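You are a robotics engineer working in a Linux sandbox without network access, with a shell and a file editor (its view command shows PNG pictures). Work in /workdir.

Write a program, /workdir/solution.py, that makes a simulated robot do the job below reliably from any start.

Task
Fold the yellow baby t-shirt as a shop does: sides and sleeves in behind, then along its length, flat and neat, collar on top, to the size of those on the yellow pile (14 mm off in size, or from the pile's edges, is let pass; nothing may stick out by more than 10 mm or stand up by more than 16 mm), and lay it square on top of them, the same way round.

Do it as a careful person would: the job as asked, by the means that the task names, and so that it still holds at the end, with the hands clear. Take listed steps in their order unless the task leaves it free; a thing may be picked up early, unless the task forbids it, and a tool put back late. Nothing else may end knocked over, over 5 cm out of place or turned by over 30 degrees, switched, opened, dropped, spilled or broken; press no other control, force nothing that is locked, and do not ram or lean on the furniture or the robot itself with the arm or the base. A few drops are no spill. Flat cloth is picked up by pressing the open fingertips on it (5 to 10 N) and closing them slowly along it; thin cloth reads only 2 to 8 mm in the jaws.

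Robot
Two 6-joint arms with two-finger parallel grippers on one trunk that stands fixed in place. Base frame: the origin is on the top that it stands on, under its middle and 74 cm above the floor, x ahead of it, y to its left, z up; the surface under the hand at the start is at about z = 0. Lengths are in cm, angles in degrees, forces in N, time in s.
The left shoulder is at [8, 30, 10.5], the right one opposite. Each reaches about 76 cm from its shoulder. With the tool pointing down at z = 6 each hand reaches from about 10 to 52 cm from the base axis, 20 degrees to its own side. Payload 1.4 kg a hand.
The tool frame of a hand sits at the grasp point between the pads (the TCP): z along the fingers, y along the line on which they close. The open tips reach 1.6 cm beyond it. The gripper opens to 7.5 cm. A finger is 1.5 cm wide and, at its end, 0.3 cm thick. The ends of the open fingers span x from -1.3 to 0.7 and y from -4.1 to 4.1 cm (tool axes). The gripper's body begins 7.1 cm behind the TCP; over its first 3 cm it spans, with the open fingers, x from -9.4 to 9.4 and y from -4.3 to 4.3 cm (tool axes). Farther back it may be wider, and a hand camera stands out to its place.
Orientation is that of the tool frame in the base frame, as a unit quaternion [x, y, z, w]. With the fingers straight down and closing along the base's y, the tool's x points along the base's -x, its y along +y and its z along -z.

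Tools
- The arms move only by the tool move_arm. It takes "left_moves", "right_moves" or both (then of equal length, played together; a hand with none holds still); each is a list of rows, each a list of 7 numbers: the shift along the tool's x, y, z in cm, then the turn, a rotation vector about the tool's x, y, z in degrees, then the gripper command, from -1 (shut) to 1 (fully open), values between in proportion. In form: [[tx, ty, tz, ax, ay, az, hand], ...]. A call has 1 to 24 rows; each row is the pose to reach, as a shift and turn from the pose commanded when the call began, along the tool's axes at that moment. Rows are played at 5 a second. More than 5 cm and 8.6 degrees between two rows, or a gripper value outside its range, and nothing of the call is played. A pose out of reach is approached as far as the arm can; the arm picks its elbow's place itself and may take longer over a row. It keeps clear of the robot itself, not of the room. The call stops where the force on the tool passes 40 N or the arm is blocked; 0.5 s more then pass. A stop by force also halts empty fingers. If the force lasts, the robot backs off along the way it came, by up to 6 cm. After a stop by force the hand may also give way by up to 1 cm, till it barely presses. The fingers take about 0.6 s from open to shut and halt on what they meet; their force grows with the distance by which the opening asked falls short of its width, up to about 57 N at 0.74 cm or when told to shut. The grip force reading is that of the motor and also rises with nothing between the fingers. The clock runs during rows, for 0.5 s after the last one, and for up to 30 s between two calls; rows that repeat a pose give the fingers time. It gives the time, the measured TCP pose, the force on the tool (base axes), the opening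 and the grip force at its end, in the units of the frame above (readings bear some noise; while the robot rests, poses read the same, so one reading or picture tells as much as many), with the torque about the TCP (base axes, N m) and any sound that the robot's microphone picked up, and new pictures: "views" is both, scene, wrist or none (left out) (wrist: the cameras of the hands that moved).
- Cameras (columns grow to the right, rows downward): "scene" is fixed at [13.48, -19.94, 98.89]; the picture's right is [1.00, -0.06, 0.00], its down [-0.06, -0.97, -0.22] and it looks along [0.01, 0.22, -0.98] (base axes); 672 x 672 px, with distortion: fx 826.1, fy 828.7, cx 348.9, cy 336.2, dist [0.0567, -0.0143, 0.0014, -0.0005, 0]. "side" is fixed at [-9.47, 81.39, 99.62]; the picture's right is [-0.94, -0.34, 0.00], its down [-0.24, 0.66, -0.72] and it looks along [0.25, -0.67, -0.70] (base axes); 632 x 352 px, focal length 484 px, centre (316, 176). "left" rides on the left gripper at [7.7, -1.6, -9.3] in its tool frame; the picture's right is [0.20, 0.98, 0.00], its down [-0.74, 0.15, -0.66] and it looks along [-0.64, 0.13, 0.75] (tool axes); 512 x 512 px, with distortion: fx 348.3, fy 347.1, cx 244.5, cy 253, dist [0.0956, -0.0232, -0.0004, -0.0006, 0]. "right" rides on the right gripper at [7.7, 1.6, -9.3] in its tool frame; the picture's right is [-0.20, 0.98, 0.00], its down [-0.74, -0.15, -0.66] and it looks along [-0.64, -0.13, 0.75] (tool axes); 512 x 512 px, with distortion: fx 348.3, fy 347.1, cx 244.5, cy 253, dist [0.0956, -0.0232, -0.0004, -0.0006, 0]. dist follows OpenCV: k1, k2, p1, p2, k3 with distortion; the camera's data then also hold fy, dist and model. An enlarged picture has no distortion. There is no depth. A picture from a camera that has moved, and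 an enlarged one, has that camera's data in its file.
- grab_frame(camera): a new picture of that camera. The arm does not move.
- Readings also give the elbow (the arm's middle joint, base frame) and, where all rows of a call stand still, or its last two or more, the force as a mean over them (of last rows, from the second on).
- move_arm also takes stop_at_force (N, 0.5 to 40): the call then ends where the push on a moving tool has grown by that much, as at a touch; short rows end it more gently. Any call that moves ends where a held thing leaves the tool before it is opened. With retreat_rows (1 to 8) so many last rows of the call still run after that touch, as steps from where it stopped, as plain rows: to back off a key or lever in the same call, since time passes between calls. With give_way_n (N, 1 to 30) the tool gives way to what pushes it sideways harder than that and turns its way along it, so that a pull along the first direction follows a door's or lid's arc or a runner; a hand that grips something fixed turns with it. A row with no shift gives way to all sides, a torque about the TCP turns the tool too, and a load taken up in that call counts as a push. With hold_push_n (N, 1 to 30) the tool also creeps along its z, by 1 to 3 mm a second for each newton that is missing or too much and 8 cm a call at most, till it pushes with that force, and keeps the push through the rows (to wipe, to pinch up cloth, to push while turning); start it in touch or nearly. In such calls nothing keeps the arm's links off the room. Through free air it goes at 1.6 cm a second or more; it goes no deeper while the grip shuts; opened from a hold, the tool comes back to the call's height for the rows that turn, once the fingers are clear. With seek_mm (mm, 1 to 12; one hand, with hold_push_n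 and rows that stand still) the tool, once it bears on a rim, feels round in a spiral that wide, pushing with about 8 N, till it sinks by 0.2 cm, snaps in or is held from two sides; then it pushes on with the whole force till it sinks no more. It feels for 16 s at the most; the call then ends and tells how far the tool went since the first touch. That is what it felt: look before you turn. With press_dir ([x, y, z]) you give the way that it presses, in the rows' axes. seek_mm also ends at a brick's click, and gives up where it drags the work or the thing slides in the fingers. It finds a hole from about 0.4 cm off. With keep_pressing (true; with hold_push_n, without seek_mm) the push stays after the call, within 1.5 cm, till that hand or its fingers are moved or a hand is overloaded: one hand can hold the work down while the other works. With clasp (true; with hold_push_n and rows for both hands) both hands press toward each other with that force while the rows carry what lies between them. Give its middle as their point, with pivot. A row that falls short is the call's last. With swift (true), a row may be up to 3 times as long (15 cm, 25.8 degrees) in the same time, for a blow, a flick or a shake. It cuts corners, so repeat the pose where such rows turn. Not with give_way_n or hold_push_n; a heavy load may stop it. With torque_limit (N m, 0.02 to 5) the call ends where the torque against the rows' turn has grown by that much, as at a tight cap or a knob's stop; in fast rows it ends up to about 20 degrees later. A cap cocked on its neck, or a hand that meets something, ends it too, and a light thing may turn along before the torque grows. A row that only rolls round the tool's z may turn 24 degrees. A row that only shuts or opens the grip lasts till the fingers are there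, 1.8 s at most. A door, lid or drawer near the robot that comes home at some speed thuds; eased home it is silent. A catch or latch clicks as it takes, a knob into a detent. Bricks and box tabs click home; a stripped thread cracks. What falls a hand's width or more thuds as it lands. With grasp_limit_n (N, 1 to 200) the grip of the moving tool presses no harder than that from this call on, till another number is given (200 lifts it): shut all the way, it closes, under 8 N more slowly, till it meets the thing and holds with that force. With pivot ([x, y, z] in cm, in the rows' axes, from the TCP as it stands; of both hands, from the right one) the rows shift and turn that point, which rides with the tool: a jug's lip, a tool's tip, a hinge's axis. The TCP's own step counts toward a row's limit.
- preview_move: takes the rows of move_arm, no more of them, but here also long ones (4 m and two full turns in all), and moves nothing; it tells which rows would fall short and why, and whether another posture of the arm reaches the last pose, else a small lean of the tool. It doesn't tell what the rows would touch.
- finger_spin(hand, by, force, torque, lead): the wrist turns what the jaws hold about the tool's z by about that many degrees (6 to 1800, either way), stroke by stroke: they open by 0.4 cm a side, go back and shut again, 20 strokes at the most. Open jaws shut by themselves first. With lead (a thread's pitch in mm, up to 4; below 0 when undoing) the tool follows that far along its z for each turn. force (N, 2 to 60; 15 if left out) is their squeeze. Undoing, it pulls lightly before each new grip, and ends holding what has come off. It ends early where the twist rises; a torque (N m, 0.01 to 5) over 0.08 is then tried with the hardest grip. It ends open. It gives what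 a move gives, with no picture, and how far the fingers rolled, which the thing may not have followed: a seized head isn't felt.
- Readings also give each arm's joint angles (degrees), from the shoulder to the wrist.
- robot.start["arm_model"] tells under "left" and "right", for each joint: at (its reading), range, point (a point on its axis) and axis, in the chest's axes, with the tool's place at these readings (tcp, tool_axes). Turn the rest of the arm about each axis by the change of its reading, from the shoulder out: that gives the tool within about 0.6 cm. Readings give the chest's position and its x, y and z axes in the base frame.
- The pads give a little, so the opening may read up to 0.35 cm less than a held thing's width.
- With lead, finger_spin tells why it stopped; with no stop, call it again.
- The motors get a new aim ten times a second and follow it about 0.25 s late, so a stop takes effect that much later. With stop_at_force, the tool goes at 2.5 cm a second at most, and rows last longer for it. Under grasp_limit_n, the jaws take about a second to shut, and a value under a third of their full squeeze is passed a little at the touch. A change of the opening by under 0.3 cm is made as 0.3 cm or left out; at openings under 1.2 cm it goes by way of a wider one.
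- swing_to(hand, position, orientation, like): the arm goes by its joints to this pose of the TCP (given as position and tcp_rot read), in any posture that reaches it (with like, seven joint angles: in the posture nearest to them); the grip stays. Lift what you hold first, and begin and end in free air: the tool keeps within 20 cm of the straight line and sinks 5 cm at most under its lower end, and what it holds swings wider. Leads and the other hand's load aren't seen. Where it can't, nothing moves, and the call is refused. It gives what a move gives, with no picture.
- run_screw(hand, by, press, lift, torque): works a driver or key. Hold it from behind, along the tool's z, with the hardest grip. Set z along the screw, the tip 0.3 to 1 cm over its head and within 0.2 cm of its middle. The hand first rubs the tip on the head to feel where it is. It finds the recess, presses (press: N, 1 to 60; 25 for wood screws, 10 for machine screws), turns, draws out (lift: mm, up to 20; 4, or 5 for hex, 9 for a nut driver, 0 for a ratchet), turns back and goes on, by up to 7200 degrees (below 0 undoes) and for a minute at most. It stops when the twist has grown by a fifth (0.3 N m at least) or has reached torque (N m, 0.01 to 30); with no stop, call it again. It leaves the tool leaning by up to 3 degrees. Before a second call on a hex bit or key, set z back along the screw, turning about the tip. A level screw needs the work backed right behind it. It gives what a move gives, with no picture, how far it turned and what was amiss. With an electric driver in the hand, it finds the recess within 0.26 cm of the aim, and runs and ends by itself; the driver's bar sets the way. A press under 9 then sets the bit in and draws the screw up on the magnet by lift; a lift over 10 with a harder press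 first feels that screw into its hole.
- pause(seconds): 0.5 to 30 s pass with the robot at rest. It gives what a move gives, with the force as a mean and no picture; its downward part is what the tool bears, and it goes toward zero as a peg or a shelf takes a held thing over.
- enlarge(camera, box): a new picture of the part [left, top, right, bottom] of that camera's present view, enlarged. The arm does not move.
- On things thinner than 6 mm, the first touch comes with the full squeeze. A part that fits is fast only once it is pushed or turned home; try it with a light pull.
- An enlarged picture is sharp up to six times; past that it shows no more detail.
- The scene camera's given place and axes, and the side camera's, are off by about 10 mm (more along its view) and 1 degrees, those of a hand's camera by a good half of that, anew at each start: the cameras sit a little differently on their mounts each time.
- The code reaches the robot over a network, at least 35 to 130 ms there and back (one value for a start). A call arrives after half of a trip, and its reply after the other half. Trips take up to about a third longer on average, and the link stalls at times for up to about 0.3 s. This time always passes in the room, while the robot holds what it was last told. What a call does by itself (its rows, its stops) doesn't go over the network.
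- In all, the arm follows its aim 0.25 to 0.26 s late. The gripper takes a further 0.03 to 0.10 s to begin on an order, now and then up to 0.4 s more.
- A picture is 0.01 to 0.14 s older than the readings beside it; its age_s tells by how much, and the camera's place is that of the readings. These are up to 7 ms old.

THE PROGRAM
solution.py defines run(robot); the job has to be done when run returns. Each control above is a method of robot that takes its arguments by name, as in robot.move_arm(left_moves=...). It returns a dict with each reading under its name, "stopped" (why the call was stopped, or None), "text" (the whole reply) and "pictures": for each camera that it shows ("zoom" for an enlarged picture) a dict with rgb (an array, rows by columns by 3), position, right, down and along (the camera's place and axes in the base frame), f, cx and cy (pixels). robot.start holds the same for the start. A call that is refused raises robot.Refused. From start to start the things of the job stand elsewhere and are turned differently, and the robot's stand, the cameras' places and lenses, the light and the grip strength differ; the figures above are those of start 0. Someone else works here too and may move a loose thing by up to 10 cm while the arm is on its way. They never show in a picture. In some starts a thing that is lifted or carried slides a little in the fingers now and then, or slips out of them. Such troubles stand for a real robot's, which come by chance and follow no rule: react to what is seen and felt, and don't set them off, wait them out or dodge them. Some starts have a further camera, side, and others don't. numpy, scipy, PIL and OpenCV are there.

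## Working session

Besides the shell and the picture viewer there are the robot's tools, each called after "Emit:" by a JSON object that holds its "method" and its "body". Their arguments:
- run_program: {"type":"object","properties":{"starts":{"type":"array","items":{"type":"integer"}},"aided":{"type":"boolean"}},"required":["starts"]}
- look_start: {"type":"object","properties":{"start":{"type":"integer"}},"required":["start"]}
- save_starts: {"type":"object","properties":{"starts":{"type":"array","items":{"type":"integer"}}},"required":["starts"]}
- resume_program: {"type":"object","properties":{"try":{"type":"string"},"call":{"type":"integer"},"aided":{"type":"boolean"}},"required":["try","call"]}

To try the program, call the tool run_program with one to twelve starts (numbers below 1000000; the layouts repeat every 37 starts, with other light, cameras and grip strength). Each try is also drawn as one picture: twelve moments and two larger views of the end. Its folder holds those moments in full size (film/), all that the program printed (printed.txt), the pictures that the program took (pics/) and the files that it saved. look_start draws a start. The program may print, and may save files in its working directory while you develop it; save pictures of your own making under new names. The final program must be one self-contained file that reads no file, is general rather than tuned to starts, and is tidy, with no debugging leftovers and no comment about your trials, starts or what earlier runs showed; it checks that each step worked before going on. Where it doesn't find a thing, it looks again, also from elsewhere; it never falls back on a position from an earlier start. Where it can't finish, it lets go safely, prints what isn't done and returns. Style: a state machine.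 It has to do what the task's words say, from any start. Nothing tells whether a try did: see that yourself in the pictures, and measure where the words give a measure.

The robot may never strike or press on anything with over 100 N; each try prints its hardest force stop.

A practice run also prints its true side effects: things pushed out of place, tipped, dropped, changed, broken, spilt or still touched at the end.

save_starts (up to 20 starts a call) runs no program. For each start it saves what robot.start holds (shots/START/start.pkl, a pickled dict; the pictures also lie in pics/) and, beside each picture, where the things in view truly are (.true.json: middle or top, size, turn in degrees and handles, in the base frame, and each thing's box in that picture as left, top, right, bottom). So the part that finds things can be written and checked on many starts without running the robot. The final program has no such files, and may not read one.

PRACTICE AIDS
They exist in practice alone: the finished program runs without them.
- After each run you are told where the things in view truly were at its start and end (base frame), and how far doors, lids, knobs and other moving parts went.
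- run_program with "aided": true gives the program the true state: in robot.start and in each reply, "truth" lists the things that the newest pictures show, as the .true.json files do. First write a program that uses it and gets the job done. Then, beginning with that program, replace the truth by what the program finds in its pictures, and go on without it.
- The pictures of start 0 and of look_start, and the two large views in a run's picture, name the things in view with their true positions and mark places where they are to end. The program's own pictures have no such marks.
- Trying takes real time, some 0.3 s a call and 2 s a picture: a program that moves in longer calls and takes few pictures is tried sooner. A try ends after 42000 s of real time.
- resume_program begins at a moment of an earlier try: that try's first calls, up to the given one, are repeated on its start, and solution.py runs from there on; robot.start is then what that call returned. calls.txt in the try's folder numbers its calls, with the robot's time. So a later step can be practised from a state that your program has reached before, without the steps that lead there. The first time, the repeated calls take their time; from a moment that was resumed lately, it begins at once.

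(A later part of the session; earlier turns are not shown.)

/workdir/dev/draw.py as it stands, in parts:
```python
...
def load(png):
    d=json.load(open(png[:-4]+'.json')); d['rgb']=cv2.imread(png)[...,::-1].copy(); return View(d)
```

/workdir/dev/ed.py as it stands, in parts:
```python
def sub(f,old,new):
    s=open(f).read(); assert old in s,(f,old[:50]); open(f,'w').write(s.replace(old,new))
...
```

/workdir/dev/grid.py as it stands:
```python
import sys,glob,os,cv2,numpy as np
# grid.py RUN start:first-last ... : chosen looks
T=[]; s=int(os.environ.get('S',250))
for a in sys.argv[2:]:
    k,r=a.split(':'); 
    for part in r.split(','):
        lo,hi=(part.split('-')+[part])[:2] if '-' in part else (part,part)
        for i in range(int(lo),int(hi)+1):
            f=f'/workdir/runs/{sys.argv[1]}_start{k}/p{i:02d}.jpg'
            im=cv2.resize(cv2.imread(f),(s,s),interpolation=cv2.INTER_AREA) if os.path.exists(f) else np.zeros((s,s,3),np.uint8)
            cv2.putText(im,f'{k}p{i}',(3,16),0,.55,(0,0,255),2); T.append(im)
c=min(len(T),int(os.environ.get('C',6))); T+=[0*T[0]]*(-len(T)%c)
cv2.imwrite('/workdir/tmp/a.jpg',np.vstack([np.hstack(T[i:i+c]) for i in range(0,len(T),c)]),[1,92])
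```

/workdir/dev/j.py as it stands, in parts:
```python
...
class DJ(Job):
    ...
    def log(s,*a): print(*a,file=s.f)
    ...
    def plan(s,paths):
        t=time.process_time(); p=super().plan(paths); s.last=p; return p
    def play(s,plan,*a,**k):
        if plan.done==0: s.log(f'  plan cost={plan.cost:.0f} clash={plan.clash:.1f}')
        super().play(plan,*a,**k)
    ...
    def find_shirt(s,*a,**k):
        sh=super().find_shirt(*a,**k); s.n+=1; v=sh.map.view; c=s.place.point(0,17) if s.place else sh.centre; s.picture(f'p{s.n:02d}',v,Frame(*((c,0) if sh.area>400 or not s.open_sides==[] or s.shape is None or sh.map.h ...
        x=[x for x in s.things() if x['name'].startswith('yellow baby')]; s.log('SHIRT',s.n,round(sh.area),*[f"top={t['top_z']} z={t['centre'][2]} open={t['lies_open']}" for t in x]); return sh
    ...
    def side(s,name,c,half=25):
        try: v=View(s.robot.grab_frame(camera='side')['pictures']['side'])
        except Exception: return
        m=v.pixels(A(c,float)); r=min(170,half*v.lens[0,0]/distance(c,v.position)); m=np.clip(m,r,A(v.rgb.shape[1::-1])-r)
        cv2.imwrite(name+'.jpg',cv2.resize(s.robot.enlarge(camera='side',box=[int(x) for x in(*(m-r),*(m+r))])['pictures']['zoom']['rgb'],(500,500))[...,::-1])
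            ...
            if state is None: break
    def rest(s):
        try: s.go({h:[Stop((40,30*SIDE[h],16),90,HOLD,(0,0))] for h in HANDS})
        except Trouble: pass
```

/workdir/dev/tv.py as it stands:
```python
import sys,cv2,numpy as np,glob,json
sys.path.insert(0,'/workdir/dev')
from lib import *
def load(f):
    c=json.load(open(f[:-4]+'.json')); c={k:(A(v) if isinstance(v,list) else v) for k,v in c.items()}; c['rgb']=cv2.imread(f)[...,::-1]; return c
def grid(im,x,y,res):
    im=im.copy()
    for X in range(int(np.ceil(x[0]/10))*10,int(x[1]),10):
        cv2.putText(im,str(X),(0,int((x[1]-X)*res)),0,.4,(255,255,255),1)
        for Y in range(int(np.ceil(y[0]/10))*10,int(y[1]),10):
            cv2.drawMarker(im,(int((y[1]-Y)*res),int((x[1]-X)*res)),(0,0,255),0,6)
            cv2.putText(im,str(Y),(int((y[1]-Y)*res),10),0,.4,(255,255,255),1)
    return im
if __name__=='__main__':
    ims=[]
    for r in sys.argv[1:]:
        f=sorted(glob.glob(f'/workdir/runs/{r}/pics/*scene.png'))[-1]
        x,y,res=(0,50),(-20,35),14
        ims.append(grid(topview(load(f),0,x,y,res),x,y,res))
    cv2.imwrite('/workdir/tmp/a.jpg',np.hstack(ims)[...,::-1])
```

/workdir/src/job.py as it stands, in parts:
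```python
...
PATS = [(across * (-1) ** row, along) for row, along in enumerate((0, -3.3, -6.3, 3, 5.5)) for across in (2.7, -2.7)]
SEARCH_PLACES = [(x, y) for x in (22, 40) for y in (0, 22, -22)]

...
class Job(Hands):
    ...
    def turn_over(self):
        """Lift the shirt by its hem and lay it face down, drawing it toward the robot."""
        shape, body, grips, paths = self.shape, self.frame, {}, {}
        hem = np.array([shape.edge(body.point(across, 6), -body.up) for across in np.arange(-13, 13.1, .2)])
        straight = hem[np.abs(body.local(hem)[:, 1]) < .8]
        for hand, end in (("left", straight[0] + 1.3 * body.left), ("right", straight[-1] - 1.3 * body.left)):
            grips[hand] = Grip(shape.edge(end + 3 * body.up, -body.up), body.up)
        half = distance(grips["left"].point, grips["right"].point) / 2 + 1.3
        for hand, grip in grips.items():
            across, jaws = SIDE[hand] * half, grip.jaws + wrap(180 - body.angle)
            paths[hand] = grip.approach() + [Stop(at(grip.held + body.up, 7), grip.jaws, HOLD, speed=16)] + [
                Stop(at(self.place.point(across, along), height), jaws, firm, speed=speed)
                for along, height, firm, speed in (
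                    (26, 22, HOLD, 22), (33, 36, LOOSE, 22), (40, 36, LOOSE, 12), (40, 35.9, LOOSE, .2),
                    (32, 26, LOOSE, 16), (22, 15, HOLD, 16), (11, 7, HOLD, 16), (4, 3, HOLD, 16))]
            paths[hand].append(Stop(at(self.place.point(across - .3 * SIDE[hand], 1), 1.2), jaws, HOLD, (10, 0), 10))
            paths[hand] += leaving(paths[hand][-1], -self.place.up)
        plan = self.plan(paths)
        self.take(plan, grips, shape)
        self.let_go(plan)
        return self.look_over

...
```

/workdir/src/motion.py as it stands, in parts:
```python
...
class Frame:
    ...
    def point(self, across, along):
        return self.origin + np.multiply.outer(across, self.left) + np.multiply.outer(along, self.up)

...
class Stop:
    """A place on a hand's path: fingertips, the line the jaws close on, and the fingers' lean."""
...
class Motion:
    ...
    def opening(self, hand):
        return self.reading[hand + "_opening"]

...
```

View /workdir/tmp/a.jpg

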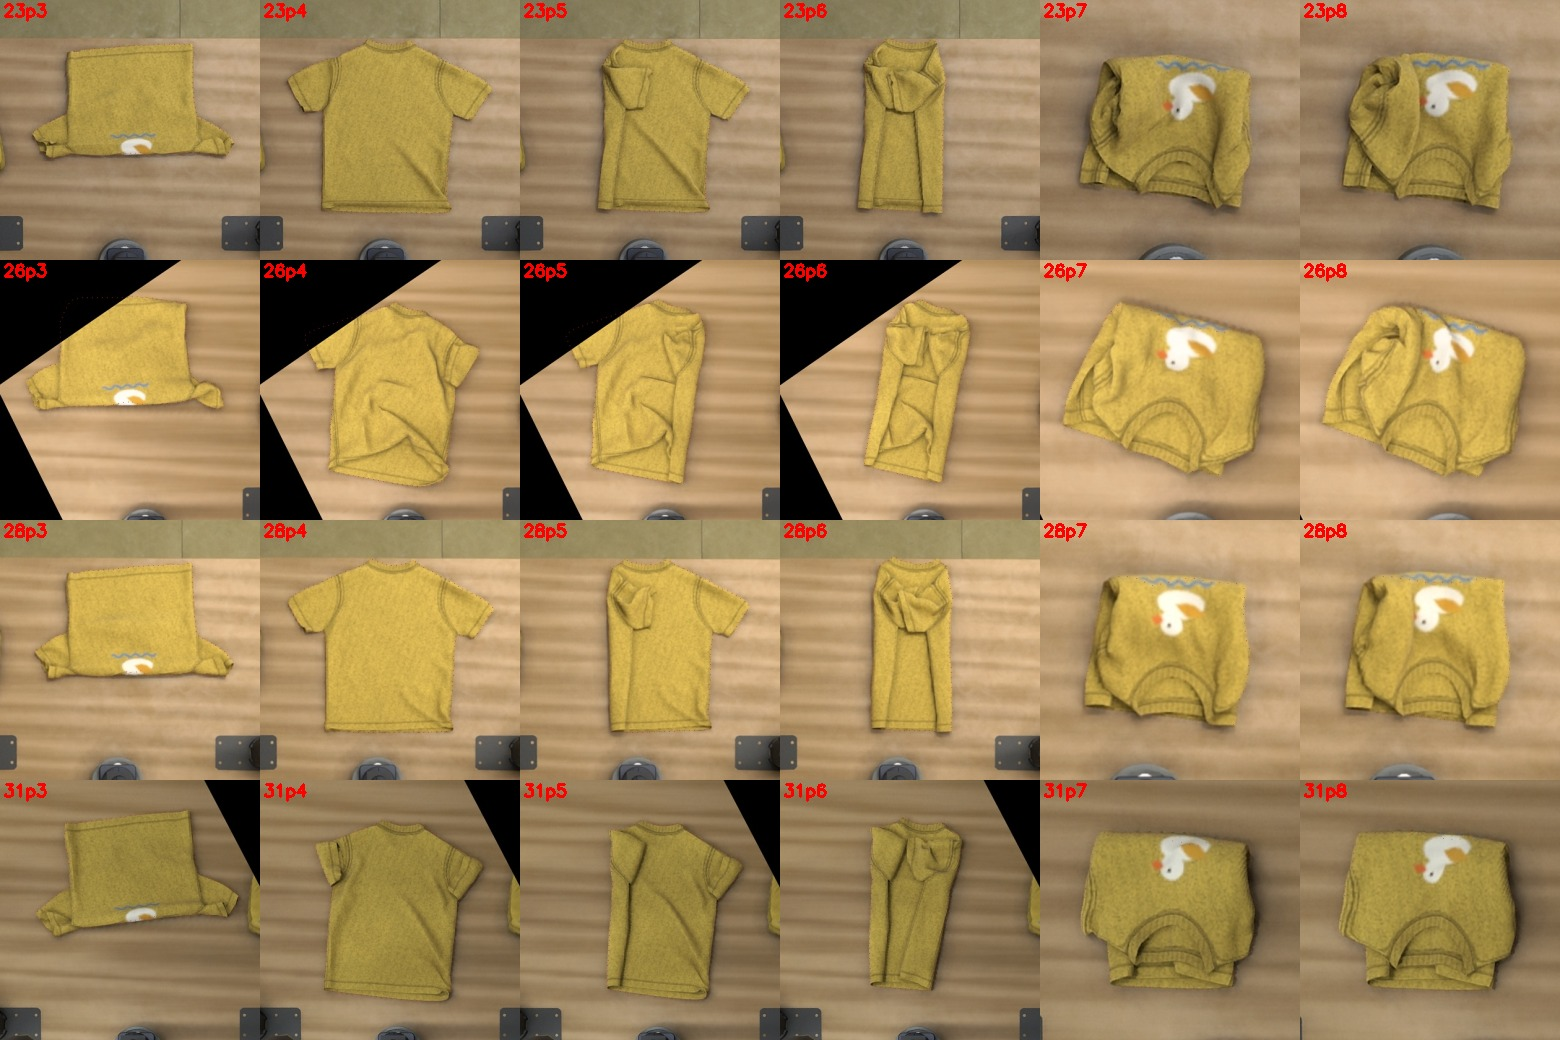

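```bash
cd /workdir && for k in 23 28 17; do echo == $k; awk '/STATE fold_length/{f=1} /STATE turn_packet/{f=0} f' runs/080_start$k/log.txt | head -24 | cut -c1-220; done; ls runs/080_start28/film runs/080_start28/pics | head -60 | tr '\n' ' '
```

```text
== 23
STATE fold_length call 47
  plan cost=10 clash=-1.2
  #48 t=107 w=446 |l [42.  13.1  7.1] d=[-0.   0.1  0.1] [ -2.   7. -30.] o=4.01 |r [41.2 -6.6  3.6] d=[-0.1  0.1  0.1] [-2.  0.  0.] o=3.99
  #50 t=108 w=450 |l [42.  13.1  7.1] d=[-0.   0.1  0.1] [ -2.   7. -30.] o=4.01 |r [41.5 -6.3  0.2] d=[0.2 0.4 1. ] [-2.  0.  0.] o=3.99
  #51 t=110 w=459 |r [41.4 -5.7  0.3] d=[0.1 0.  1.1] [-2.  0.  0.] o=0.32
PINCH calls 1 ('r', 0.32)
  #52 t=113 w=493 |l [41.8  5.9  0.5] d=[ 0.1 -0.2  1.3] [-2.  0.  0.] o=3.99 |r [41.2 -5.8  1.2] d=[-0.1 -0.1 -0.4] [-2.  2. 45.] o=0.32
  #53 t=114 w=504 |l [41.7  5.1  0.4] d=[-0.   0.1  1.2] [-2.  0.  0.] o=0.17
PINCH calls 1 ('l', 0.17)
  #55 t=122 w=574 |l [13.8  6.3  2.6] d=[ 0.  -0.4  0.4] [-182.   -2.  -39.] o=0.17 |r [13.5 -5.   2.6] d=[0.1 0.3 0.4] [178.   2.  39.] o=0.32
  #56 t=123 w=583 |l [13.8  6.2  2.5] d=[ 0.  -0.4  0.3] [-182.   -2.  -39.] o=1.97 |r [13.4 -5.   2.5] d=[0.1 0.3 0.3] [178.   2.  39.] o=2.02
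  #57 t=125 w=593 |l [13.7 10.   8. ] d=[-0.1 -0.1 -0.2] [-182.   -1.  -22.] o=1.97 |r [13.2 -8.7  8.1] d=[ 0.   0.  -0.1] [178.   1.  30.] o=2.02
STATE press call 57
  plan cost=3 clash=-1.6
  #58 t=130 w=597 |l [15.1 49.9 14.1] d=[ 0.1 -0.1  0.1] [-24.   1.   2.] o=1.97 |r [ 15.1 -49.8  13.9] d=[ 0.1  0.2 -0.1] [24.  1. -2.] o=2.02
SHIRT 7 277 top=5.5 z=1.6 open=0.3
NOTE K [19.  16.5] 172
  plan cost=3 clash=-1.9
  #63 t=149 w=712 |l [13.2  3.9  3.6] d=[-0.2  0.1 -0.4] [-8.  0.  0.] o=7.5
== 28
STATE fold_length call 50
  plan cost=12 clash=-1.2
  #51 t=115 w=456 |l [41.7 10.4  7.2] d=[-0.   0.1  0.2] [ -1.   8. -30.] o=3.96 |r [41.3 -9.5  3.6] d=[-0.1  0.1  0.1] [-1.  0.  0.] o=3.96
  #53 t=116 w=460 |l [41.7 10.3  7.2] d=[-0.   0.1  0.2] [ -1.   8. -30.] o=3.96 |r [41.6 -9.3  0.1] d=[0.1 0.3 0.9] [-1.  0.  0.] o=3.98
  #54 t=117 w=469 |r [41.5 -8.6  0.2] d=[-0.   0.1  1. ] [-1.  0.  0.] o=0.35
PINCH calls 1 ('r', 0.35)
  #55 t=121 w=501 |l [41.7  3.2  0.4] d=[ 0.  -0.   1.2] [-1.  0.  0.] o=3.96 |r [41.4 -8.8  1.2] d=[-0.1 -0.1 -0.4] [-1.  1. 45.] o=0.35
  #56 t=122 w=511 |l [41.5  2.2  0.2] d=[-0.1  0.   1. ] [-1.  0.  0.] o=0.0
  #57 t=123 w=521 |l [41.6  2.4  0.3] d=[-0.1  0.1  1.1] [-1.  0.  0.] o=4.0
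  #58 t=124 w=530 |l [41.6  2.5  2.4] d=[-0.1 -0.3  0.2] [-1.  0.  0.] o=4.0
  #59 t=125 w=540 |l [41.5  2.3  0.4] d=[-0.2 -0.2  1.3] [-1.  0.  0.] o=3.98
  #60 t=126 w=549 |l [41.5  1.5  0.3] d=[-0.1  0.1  1.2] [-1.  0.  0.] o=0.0
  #61 t=128 w=560 |l [41.4  1.7  0.4] d=[-0.2  0.2  1.3] [-1.  0.  0.] o=3.98
  #62 t=128 w=569 |l [41.8  1.9  2.6] d=[ 0.1 -0.1  0.5] [-1.  0.  0.] o=4.0
  #63 t=130 w=580 |l [41.6  1.6  0.3] d=[-0.1 -0.1  1.3] [-1.  0.  0.] o=3.98
  #64 t=131 w=590 |l [41.6  0.8  0.4] d=[-0.   0.2  1.4] [-1.  0.  0.] o=0.2
PINCH calls 9 ('l', 0.2)
  #66 t=138 w=656 |l [13.8  2.4  3.1] d=[ 0.2 -0.8  0.9] [-181.   -1.  -39.] o=0.18 |r [13.6 -8.7  2.5] d=[0.1 0.2 0.3] [164.  -7.  39.] o=0.33
  #67 t=139 w=666 |l [13.8  2.5  2.8] d=[ 0.2 -0.7  0.6] [-181.   -1.  -39.] o=1.98 |r [13.5 -8.7  2.5] d=[0.  0.2 0.3] [164.  -7.  39.] o=2.05
  #68 t=141 w=678 |l [13.7  6.8  8. ] d=[ 0.1  0.2 -0.2] [-181.   -0.  -30.] o=1.98 |r [ 13.4 -12.4   8. ] d=[-0.1 -0.1 -0.2] [179.  -8.  14.] o=2.05
STATE press call 68
  plan cost=3 clash=-1.4
  #70 t=148 w=683 |l [15.  49.9 13.9] d=[-0.  -0.1 -0.1] [-24.   1.   2.] o=1.98 |r [ 14.9 -50.   13.9] d=[-0.1  0.  -0.1] [ 9.  1. -2.] o=2.05
SHIRT 7 273 top=4.8 z=1.5 open=0.3
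== 17
STATE fold_length call 52
  plan cost=20 clash=-1.1
  #53 t=122 w=474 |l [42.6 19.4  7. ] d=[-0.  0.  0.] [ -2.   7. -30.] o=4.0 |r [42.1 -3.6  3.7] d=[0.1 0.1 0.2] [-2.  0.  0.] o=4.0
  #55 t=123 w=480 |l [42.6 19.4  7. ] d=[0. 0. 0.] [ -2.   7. -30.] o=4.0 |r [42.2 -3.5  0.7] d=[0. 0. 0.] [-2.  0.  1.] o=4.0
TROUBLE stopped in row 1 (right hand): the force on the tool passed its limit at 60 N (the readings are from after the stop); the commanded pose is now the measured one
  #56 t=124 w=485 |l [42.6 19.4  7. ] d=[ 0.  0. -0.] [ -2.   7. -30.] o=4.0 |r [42.2 -3.5  0.7] d=[-0. -0. -0.] [-2.  0.  1.] o=4.0
STATE fold_length call 56
  plan cost=20 clash=-1.1
  #57 t=127 w=499 |l [42.7 19.3  7. ] d=[-0. -0. -0.] [ -2.   7. -30.] o=4.0 |r [42.  -3.6  3.4] d=[-0.   0.1 -0.1] [-2.  0.  0.] o=4.0
  #59 t=128 w=504 |l [42.7 19.4  7. ] d=[0. 0. 0.] [ -2.   7. -30.] o=4.0 |r [42.2 -3.4  1. ] d=[0. 0. 0.] [-2.  0.  1.] o=4.0
TROUBLE stopped in row 1 (right hand): the force on the tool passed its limit at 69 N (the readings are from after the stop); the commanded pose is now the measured one
  #60 t=129 w=509 |l [42.7 19.4  7. ] d=[ 0.  0. -0.] [ -2.   7. -30.] o=4.0 |r [42.2 -3.4  0.9] d=[-0.1  0.  -0.1] [-2.  0.  1.] o=4.0
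STATE fold_length call 60
  plan cost=20 clash=-1.1
  #61 t=133 w=522 |l [42.7 19.4  7. ] d=[ 0.   0.1 -0. ] [ -2.   7. -30.] o=4.0 |r [41.9 -3.5  3.3] d=[-0.1  0.2 -0.2] [-2.  0.  0.] o=4.0
  #63 t=134 w=527 |l [42.7 19.4  7. ] d=[0. 0. 0.] [ -2.   8. -30.] o=4.0 |r [41.8 -3.5  0.7] d=[0. 0. 0.] [-2. -1.  0.] o=4.0
TROUBLE stopped in row 1 (right hand): the force on the tool passed its limit at 65 N (the readings are from after the stop); the commanded pose is now the measured one
  plan cost=1 clash=-1.7
  #64 t=136 w=537 |l [40.1 29.8 16. ] d=[ 0.1 -0.2 -0. ] [-0. 14.  0.] o=4.0 |r [ 40.2 -29.9  15.9] d=[ 0.2  0.1 -0.1] [ 0. 14.  0.] o=4.0
runs/080_start28/film: 00_0s.png 01_12s.png 02_27s.png 03_33s.png 04_55s.png 05_70s.png 06_93s.png 07_103s.png 08_122s.png 09_147s.png 10_170s.png 11_185s.png  runs/080_start28/pics: 000_left.json 000_left.png 000_right.json 000_right.png 000_scene.json 000_scene.png 000_side.json 000_side.png 002_scene.json 002_scene.png 006_scene.json 006_scene.png 007_scene.json 007_scene.png 008_scene.json 008_scene.png 014_scene.json 014_scene.png 015_left.json 015_left.png 015_right.json 015_right.png 017_scene.json 017_scene.png 027_scene.json 027_scene.png 030_left.json 030_left.png 030_right.json 030_right.png 031_scene.json 031_scene.png 041_scene.json 041_scene.png 042_left.json 042_left.png 043_scene.json 043_scene.png 052_scene.json 052_scene.png 053_right.json 053_right.png 054_scene.json 054_scene.png 063_scene.json # notes (dev only)
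```

```bash
cd /workdir && python3 -c "
import cv2
im=cv2.imread('runs/080_start28/film/08_122s.png'); print(im.shape)
"; sed -n 50,58p runs/080_start28/calls.txt | cut -c1-300; ls runs/080_start28 | tr '\n' ' '; cat dev/h.py | head -60
```

```text
(400, 640, 3)
50 109.8 s grab_frame
51 115.2 s move_arm
52 115.3 s grab_frame
53 116.3 s move_arm
54 117.3 s move_arm
55 120.8 s move_arm
56 121.8 s move_arm
57 122.9 s move_arm
58 123.9 s move_arm
calls.txt check_sides_39.pkl check_sides_48.pkl end_80.pkl fetch_pile_80.pkl film film.png fold_length_50.pkl fold_side_32.pkl fold_side_41.pkl log.txt look_over_19.pkl look_over_30.pkl look_over_6.pkl look_over_9.pkl p01.jpg p02.jpg p03.jpg p04.jpg p05.jpg p06.jpg p07.jpg p08.jpg p09.jpg pics press_68.pkl printed.txt solution.py spread_11.pkl spread_7.pkl survey_0.pkl survey_3.pkl turn_over_21.pkl turn_packet_74.pkl turn_packet_78.pkl """dev harness round src/motion.py"""
import sys,os,time,pickle; sys.path[:0]=['/workdir/src','/workdir/dev']
from motion import *
from lib import project,topview,rigid2
from tv import grid
A=np.array
REF=[[21.0, 5.8, 0.2], [18.4, 2.6, 0.2], [28.9, -4.2, 0.2], [13.4, -1.0, 1.2],[16.7, 9.4, 0.3]]
def startno(): return int(os.getcwd().split('start')[-1].split('_')[0]) if 'start' in os.getcwd() else 0
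def variant():
    import fcntl
    with open('/workdir/tmp/queue','r+') as f:
        fcntl.flock(f,fcntl.LOCK_EX); L=f.read().split('\n'); f.seek(0); f.truncate(); f.write('\n'.join(L[1:]))
    print('variant',L[0]); return eval('dict('+L[0]+')')
class Proxy:
    def __init__(s,robot): s._r=robot; s.start=robot.start; s.Refused=robot.Refused; s.calls=0; s.truth=robot.start.get('truth')
    def __getattr__(s,n):
        def f(**k):
            r=getattr(s._r,n)(**k); s.calls+=1
            if r.get('truth'): s.truth=r['truth']
            return r
        return f
class Dev(Motion):
    def __init__(s,robot,state=None):
        s.f=open('log.txt','w',buffering=1); s.t0=time.time(); s.mem={}; s.start=startno(); s.tag=''
        if not state: return super().__init__(Proxy(robot))
        s.robot=Proxy(robot); d=pickle.load(open('/workdir/runs/'+state+'.pkl','rb')); s.robot.calls,s.robot.truth=d.pop('calls'),d.pop('truth'); s.__dict__.update(d); s.pile_top=6
        if not isinstance(s.pile,Frame): s.pile=Frame(s.mem['pile'][:2],s.mem['pyaw']+90)
    def log(s,*a): print(*a,file=s.f)
    def save(s,name):
        s.log('SAVE',name,s.robot.calls); pickle.dump(dict({k:getattr(s,k) for k in('arm','aim','grip','reading','mem','pile')},calls=s.robot.calls,truth=s.robot.truth),open(name+'.pkl','wb'))
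    def things(s): t=s.robot.truth; return t['things'] if isinstance(t,dict) else t
    def shirt(s): return next((x for x in s.things() if x['name'].startswith('yellow baby')),None)
    def plan(s,paths):
        t=time.process_time(); p=super().plan(paths); s.log(f'  plan cost={p.cost:.1f} clash={p.clash:.1f} cpu={time.process_time()-t:.1f}'); return p
    def send(s,nodes,**k):
        try: super().send(nodes,**k)
        except Trouble as e: s.log('TROUBLE',e,[l for l in s.reading['text'].split('\n') if 'reach' in l]); raise
        finally:
            s.log(f"{s.tag} #{s.robot.calls} t={s.reading['time_s']} w={time.time()-s.t0:.0f}",*[f"| {h[0]} {s.tip(h).round(1)} d={(s.tip(h)-s.aim[h][:3]).round(1)} {s.aim[h][3:].round()} o={s.opening(h)}" for h in nodes])
    def cam(s,c):
        if c not in s.mem: s.mem[c]={k:v for k,v in s.robot.grab_frame(camera=c)['pictures'][c].items() if k!='rgb'}
        return s.mem[c]
    def zoom(s,name,c,half=24,z=0):
        cam=s.cam('scene'); u=project(cam,A([[c[0]+i*half,c[1]+j*half,z] for i in(-1,1) for j in(-1,1)])); m=project(cam,at(c,z))[0]; r=min(335,np.linalg.norm(u[0]-u[1])*.58)
        m=np.clip(m,r,672-r); p=s.robot.enlarge(camera='scene',box=[int(v) for v in(*(m-r),*(m+r))])['pictures']['zoom']
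        x,y,res=(c[0]-half,c[0]+half),(c[1]-half,c[1]+half),300/half
        cv2.imwrite(name+'.jpg',grid(topview(p,z,x,y,res),x,y,res)[...,::-1])
        x=s.shirt() if s.robot.truth else None
        if x: s.log('   truth',name,*[f'{k}={x[k]}'.replace(' ','') for k in('centre','top_z','own_corners','neck','lies_open','corners') if k in x])
    def sideview(s,name,c,half=15):
        cam=s.cam('side'); m=project(cam,A(c,float))[0]; r=min(170,half*cam['f']/distance(c,cam['position'])); m=np.clip(m,r,[632-r,352-r])
        cv2.imwrite(name+'.jpg',cv2.resize(s.robot.enlarge(camera='side',box=[int(v) for v in(*(m-r),*(m+r))])['pictures']['zoom']['rgb'],(600,600))[...,::-1])
    def approach(s,tracks,z=-.8,lean=None):
        """tracks: hand -> [(point,jaws), stops...]"""
        paths={}
        for h,t in tracks.items():
            p,j=t[0]
            l=lean[h] if lean else (0,0); paths[h]=[Stop(at(p,9),j,FREE,l),Stop(at(p,max(z,0)+3.3),j,TOUCH,l),Stop(at(p,z),j,TOUCH,l,speed=9)]+list(t[1:])
        return s.plan(paths)
    def pinch(s,plan,op=4,over=1):
```

View /workdir/runs/080_start28/film/08_122s.png

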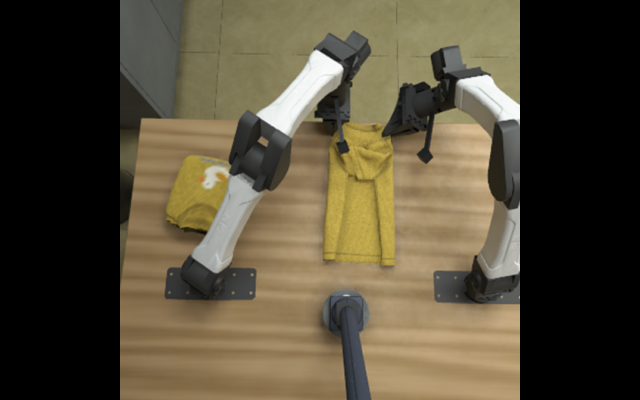

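```bash
cd /workdir && python3 -c "
import pickle,sys
sys.path[:0]=['src','dev']
import glob
for f in ['fold_length_56','fold_length_60']:
    d=pickle.load(open('runs/080_start17/'+f+'.pkl','rb')); r=d['reading']; print({k:v for k,v in r.items() if 'right' in k})
"; ls runs/080_start17/film; cat runs/080_start17/printed.txt
```

```text
{'right_position': [42.16, -3.56, 2.31], 'right_tcp_rot': [0.016, 1.0, 0.007, 0.0], 'right_force': [1.4, -0.4, -0.3], 'right_mean force': [0.2, 0.01, 0.72], 'right_moment': [0.03, 0.03, -0.01], 'right_opening': 4.0, 'right_gripper_force': 0.0, 'right_joint angles': [32.7, 52.4, 0.0, 52.0, 75.2, 89.3, 34.5], 'right_elbow': [25.3, -17.59, 26.59], "right joints allow a turn about the tool's z of": [80.0, -160.0]}
{'right_position': [42.15, -3.44, 2.49], 'right_tcp_rot': [0.014, 1.0, 0.007, 0.0], 'right_force': [-0.5, 0.2, 0.4], 'right_mean force': [0.01, -0.46, 0.39], 'right_moment': [0.0, 0.01, -0.01], 'right_opening': 4.0, 'right_gripper_force': 0.0, 'right_joint angles': [32.9, 52.7, 0.0, 51.1, 75.8, 89.3, 34.5], 'right_elbow': [25.29, -17.48, 26.49], "right joints allow a turn about the tool's z of": [80.0, -160.0]}
00_0s.png
01_14s.png
02_15s.png
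03_31s.png
04_51s.png
05_60s.png
06_74s.png
07_88s.png
08_99s.png
09_116s.png
10_122s.png
11_136s.png
TROUBLE fold_length stopped in row 1 (right hand): the force on the tool passed its limit at 60 N (t
TROUBLE fold_length stopped in row 1 (right hand): the force on the tool passed its limit at 69 N (t
TROUBLE fold_length stopped in row 1 (right hand): the force on the tool passed its limit at 65 N (t
```

View /workdir/runs/080_start17/film.png

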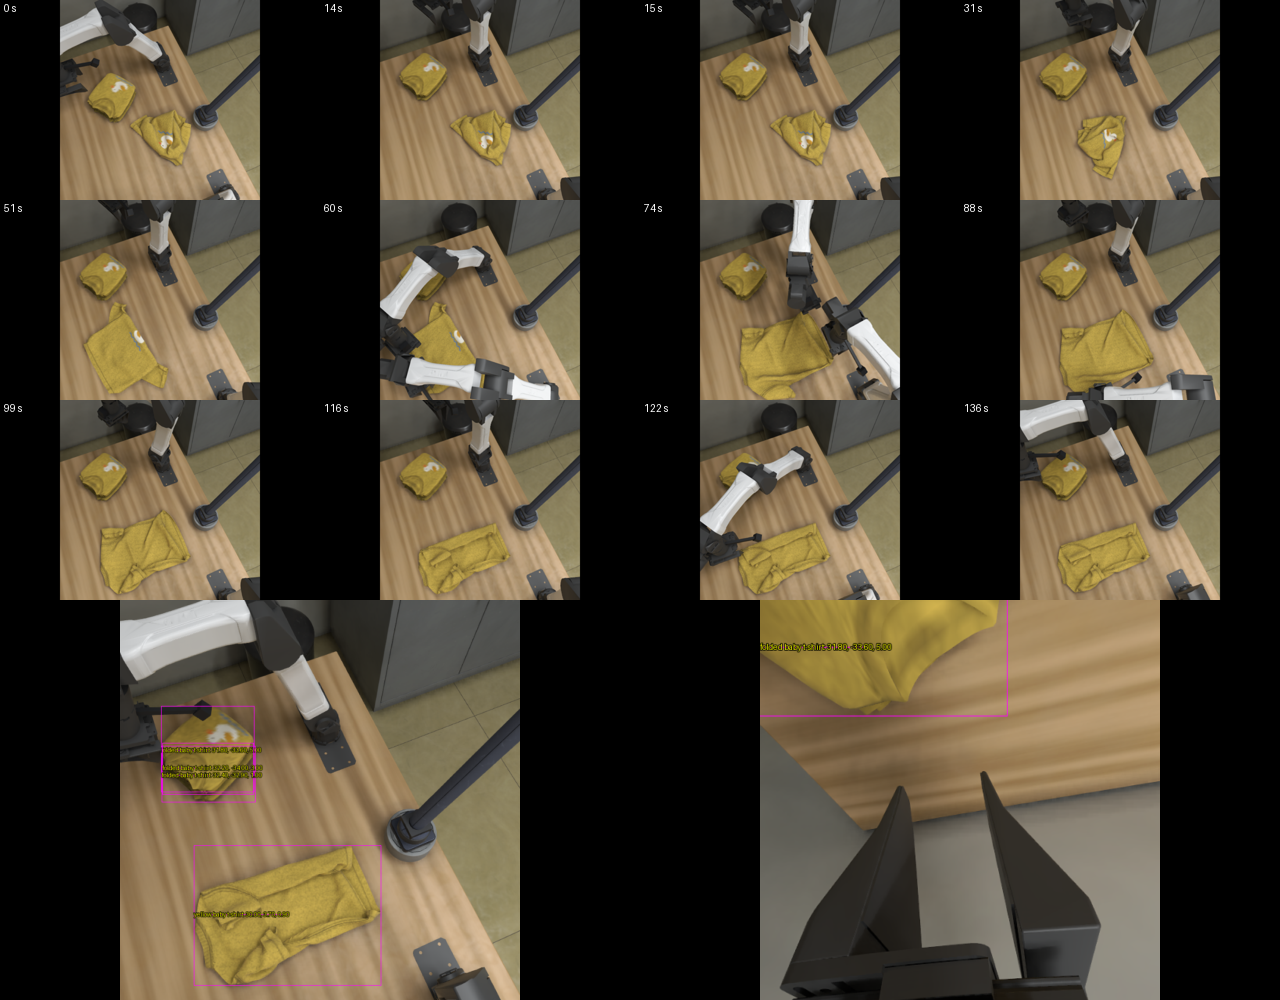

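```bash
cd /workdir && S=400 C=4 python3 dev/grid.py 080 31:3-4 17:3-4 28:3-4 0:3-4
```

```text
(no output)
```

View /workdir/tmp/a.jpg

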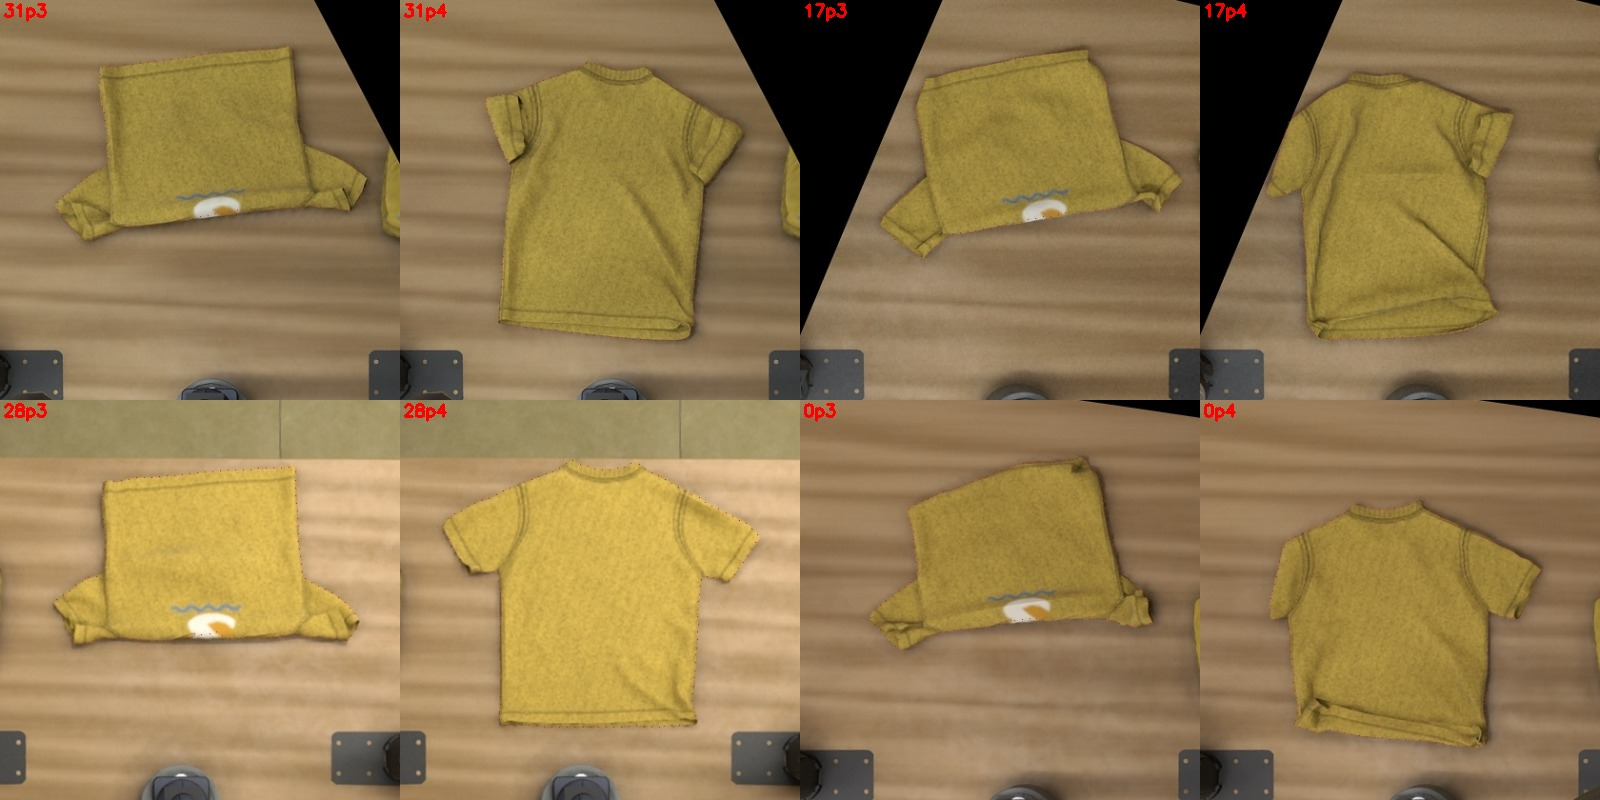

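```bash
cd /workdir && for k in $(seq 0 36); do [ -f shots/$k/pics/000_side.png ] && echo -n "$k "; done; echo; ls shots/31/pics; cat dev/x.py | head -50; grep -n "turn_over" -A14 runs/080_start31/log.txt | head -40 | cut -c1-200
```

```text
0 1 2 3 4 5 6 7 8 9 10 11 12 13 14 15 16 17 18 19 20 21 22 23 24 25 26 27 28 29 30 31 32 33 34 35 36 
000_left.json
000_left.png
000_left.true.json
000_right.json
000_right.png
000_right.true.json
000_scene.json
000_scene.png
000_scene.true.json
000_side.json
000_side.png
000_side.true.json
from j import *
def hemgrips(b,shape):
    body=BODY_ONLY.fit(shape,b.place.angle+np.arange(150,211,10)); G={}
    for h in HANDS:
        outward=body.side(h)*body.left; corner=shape.farthest(outward-2*body.up)
        G[h]=Grip(shape.edge(corner-1.3*outward+3*body.up,-body.up),body.up)
    return body,G
def hang(b,H=36,extra=-2,speed=16,look=True,spread=.2,low=0):
    shape=b.find_shirt(); body,G=hemgrips(b,shape); P=b.place; paths={}
    half=distance(G['left'].point,G['right'].point)/2+spread; b.log('half',half)
    for h,g in G.items():
        a=P.side(h)*half; j=g.jaws+wrap(P.angle+180-body.angle); top=33+extra
        paths[h]=g.approach()+[Stop(at(g.held+2*body.up,7),g.jaws,HOLD,speed=16),Stop(at(g.held+6*body.up,22),g.jaws,HOLD),Stop(at(P.point(a,top-6),H),j,LOOSE),Stop(at(P.point(a,top+2),H),j,LOOSE,speed=12),Stop(at(P.point(a,top+2),H-.1),j,LOOSE,speed=.2),
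            Stop(at(P.point(a,top*.66),23-low),j,LOOSE,speed=speed),Stop(at(P.point(a,top*.33),12-low),j,HOLD,speed=speed),Stop(at(P.point(a,3),3),j,HOLD,speed=speed),Stop(at(P.point(a,1),1.2),j,HOLD,10*P.up,speed=10)]
        paths[h]+=leaving(paths[h][-1],-P.up)
    plan=b.plan(paths); b.take(plan,G,shape)
    if look: b.play(plan,8); b.side('hang',[*P.point(0,33),17])
    b.let_go(plan)
46:STATE turn_over call 25
47-  plan cost=44 clash=-0.6
48-  #27 t=66 w=223 |l [46.3 13.8  2.4] d=[-0.1  0.   0.2] [-83.   0.   0.] o=4.0 |r [48.9 -8.5  2.3] d=[0.1 0.1 0.1] [112.   0.   8.] o=4.03
49-REG left [0.3 1. ] 1.0
50-OFFSET left [-0.27 -1.01]
51-REG right [0. 0.] 0
52-OFFSET right [0. 0.]
53-  #29 t=67 w=231 |l [46.4 12.9  0.2] d=[0.2 0.2 1. ] [-83.   0.   0.] o=4.0 |r [48.7 -8.7  0.8] d=[-0.  -0.1  1.6] [112.   0.   8.] o=4.0
54-  #30 t=68 w=238 |l [45.8 12.8  0.3] d=[0.6 0.3 1.1] [-83.   0.   0.] o=0.16 |r [48.5 -8.4  0.8] d=[0.8 0.3 1.6] [112.   0.   8.] o=0.26
55-PINCH calls 1 ('l', 0.16) ('r', 0.26)
56-  #32 t=77 w=305 |l [12.6 12.6  1.2] d=[-0.2 -0.6  0. ] [-90.  10.   8.] o=0.16 |r [13.  -9.6  1.3] d=[0.2 0.6 0.1] [90. -6. 16.] o=0.22
57-  #33 t=78 w=311 |l [12.6 12.6  1.2] d=[-0.3 -0.6  0. ] [-90.  10.   8.] o=2.05 |r [12.8 -9.8  1.3] d=[-0.1  0.5  0.1] [90. -6. 16.] o=1.98
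58-  #34 t=80 w=318 |l [11.  13.2  7.1] d=[-0.2  0.  -0.1] [-90.   7.   8.] o=2.05 |r [ 11.2 -10.5   6.7] d=[ 0.  -0.3 -0.5] [90. -9. 16.] o=2.02
59-STATE look_over call 34
60-  plan cost=3 clash=-1.4
```

```bash
cd /workdir && cat dev/ed.py && PYTHONPATH=dev python3 - <<'E'
from ed import *
sub(J,'''                Stop(at(self.place.point(across, along), height), jaws, firm, speed=speed)
                for along, height, firm, speed in (
                    (26, 22, HOLD, 22), (33, 36, LOOSE, 22), (40, 36, LOOSE, 12), (40, 35.9, LOOSE, .2),
                    (32, 26, LOOSE, 16), (22, 15, HOLD, 16), (11, 7, HOLD, 16), (4, 3, HOLD, 16))]
''','''                Stop(at(self.place.point(across, along), height), jaws, firm, speed=speed)
                for along, height, firm, speed in HEM_PATH]
''')
sub(J,'''SEARCH_PLACES =''','''HEM_PATH = ((26, 22, HOLD, 22), (33, 36, LOOSE, 22), (40, 36, LOOSE, 12), (40, 35.9, LOOSE, .2),
            (32, 26, LOOSE, 16), (22, 15, HOLD, 16), (11, 7, HOLD, 16), (4, 3, HOLD, 16))
SEARCH_PLACES =''')
sub(D,'''    def rest(s):''','''    watch=None
    def let_go(s,plan,*a,**k):
        for i in (s.watch or ()):
            if i<len(plan.marks)-3:
                s.play(plan,i); c=np.mean([s.tip(h) for h in plan.nodes],0); s.n+=1; s.side(f'p{s.n:02d}',[c[0],c[1],c[2]/2],22)
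        super().let_go(plan,*a,**k)
    def rest(s):''')
sub(D,'''o={s.opening(h)}" for h in nodes])''','''o={s.opening(h)} f={s.reading[h+'_force'][2]}" for h in nodes])''')
E
cat > solution.py <<'E'
import sys; sys.path.insert(0,'/workdir/dev')
from j import *
def run(robot):
    b=DJ(robot,'080_start31/turn_over_25'); b.n=0; b.watch=(5,6,8,9,10)
    try: b.turn_over(); b.find_shirt()
    except Exception: b.log(traceback.format_exc()); print('CRASH')
    b.rest()
E
```

```text
def sub(f,old,new):
    s=open(f).read(); assert old in s,(f,old[:50]); open(f,'w').write(s.replace(old,new))
def between(f,a,b,new):
    s=open(f).read(); i=s.index(a); j=s.index(b,i) if b else len(s); open(f,'w').write(s[:i]+new+s[j:])
M,V,H,J=('/workdir/src/'+n+'.py' for n in('motion','vision','hands','job')); D='/workdir/dev/j.py'
```

Emit:
{"method": "resume_program", "body": {"try": "080_start31", "call": 25}}

```text
start 31: the program ran to its end; ended at 90 s after 26 calls; force stops 0; side effects: tee pile was pushed out of place; picture: runs/081_start31/film.png
truly, at the start (base frame, cm): yellow baby t-shirt middle [21.0, 4.8, 1.7], its own corners (two of the hem, then the upper outer ends) [[22.4, 8.9, 0.2], [19.2, 6.3, 0.2], [27.9, -2.6, 0.2], [13.5, 4.0, 1.2]], the middle of its top edge [19.0, 13.4, 0.3], 35% lying open; folded baby t-shirt middle [30.5, -24.1, 5.0], turned -99.0 degrees; folded baby t-shirt middle [30.5, -25.4, 3.0], turned -98.0 degrees; folded baby t-shirt middle [31.1, -25.1, 1.0], turned -101.0 degrees; camomile sample pack middle [24.5, 54.5, 1.2], turned -88.0 degrees; rose sample pack middle [15.0, 54.5, 1.2], turned -95.0 degrees
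truly, at the end (base frame, cm): yellow baby t-shirt middle [29.8, 0.7, 0.4], its own corners (two of the hem, then the upper outer ends) [[11.6, -9.8, 1.7], [13.5, 14.9, 1.2], [40.7, 19.4, 0.4], [35.9, -19.5, 1.0]], the middle of its top edge [45.8, -1.2, 0.2], 99% lying open; folded baby t-shirt middle [30.7, -29.8, 5.0], turned -103.0 degrees; folded baby t-shirt middle [30.7, -31.3, 3.0], turned -102.0 degrees; folded baby t-shirt middle [31.3, -30.7, 1.0], turned -104.0 degrees; camomile sample pack middle [24.5, 54.5, 1.2], turned -88.0 degrees; rose sample pack middle [15.0, 54.5, 1.2], turned -95.0 degrees
```

```bash
cd /workdir && S=480 C=3 python3 dev/grid.py 081 31:1-6
```

```text
(no output)
```

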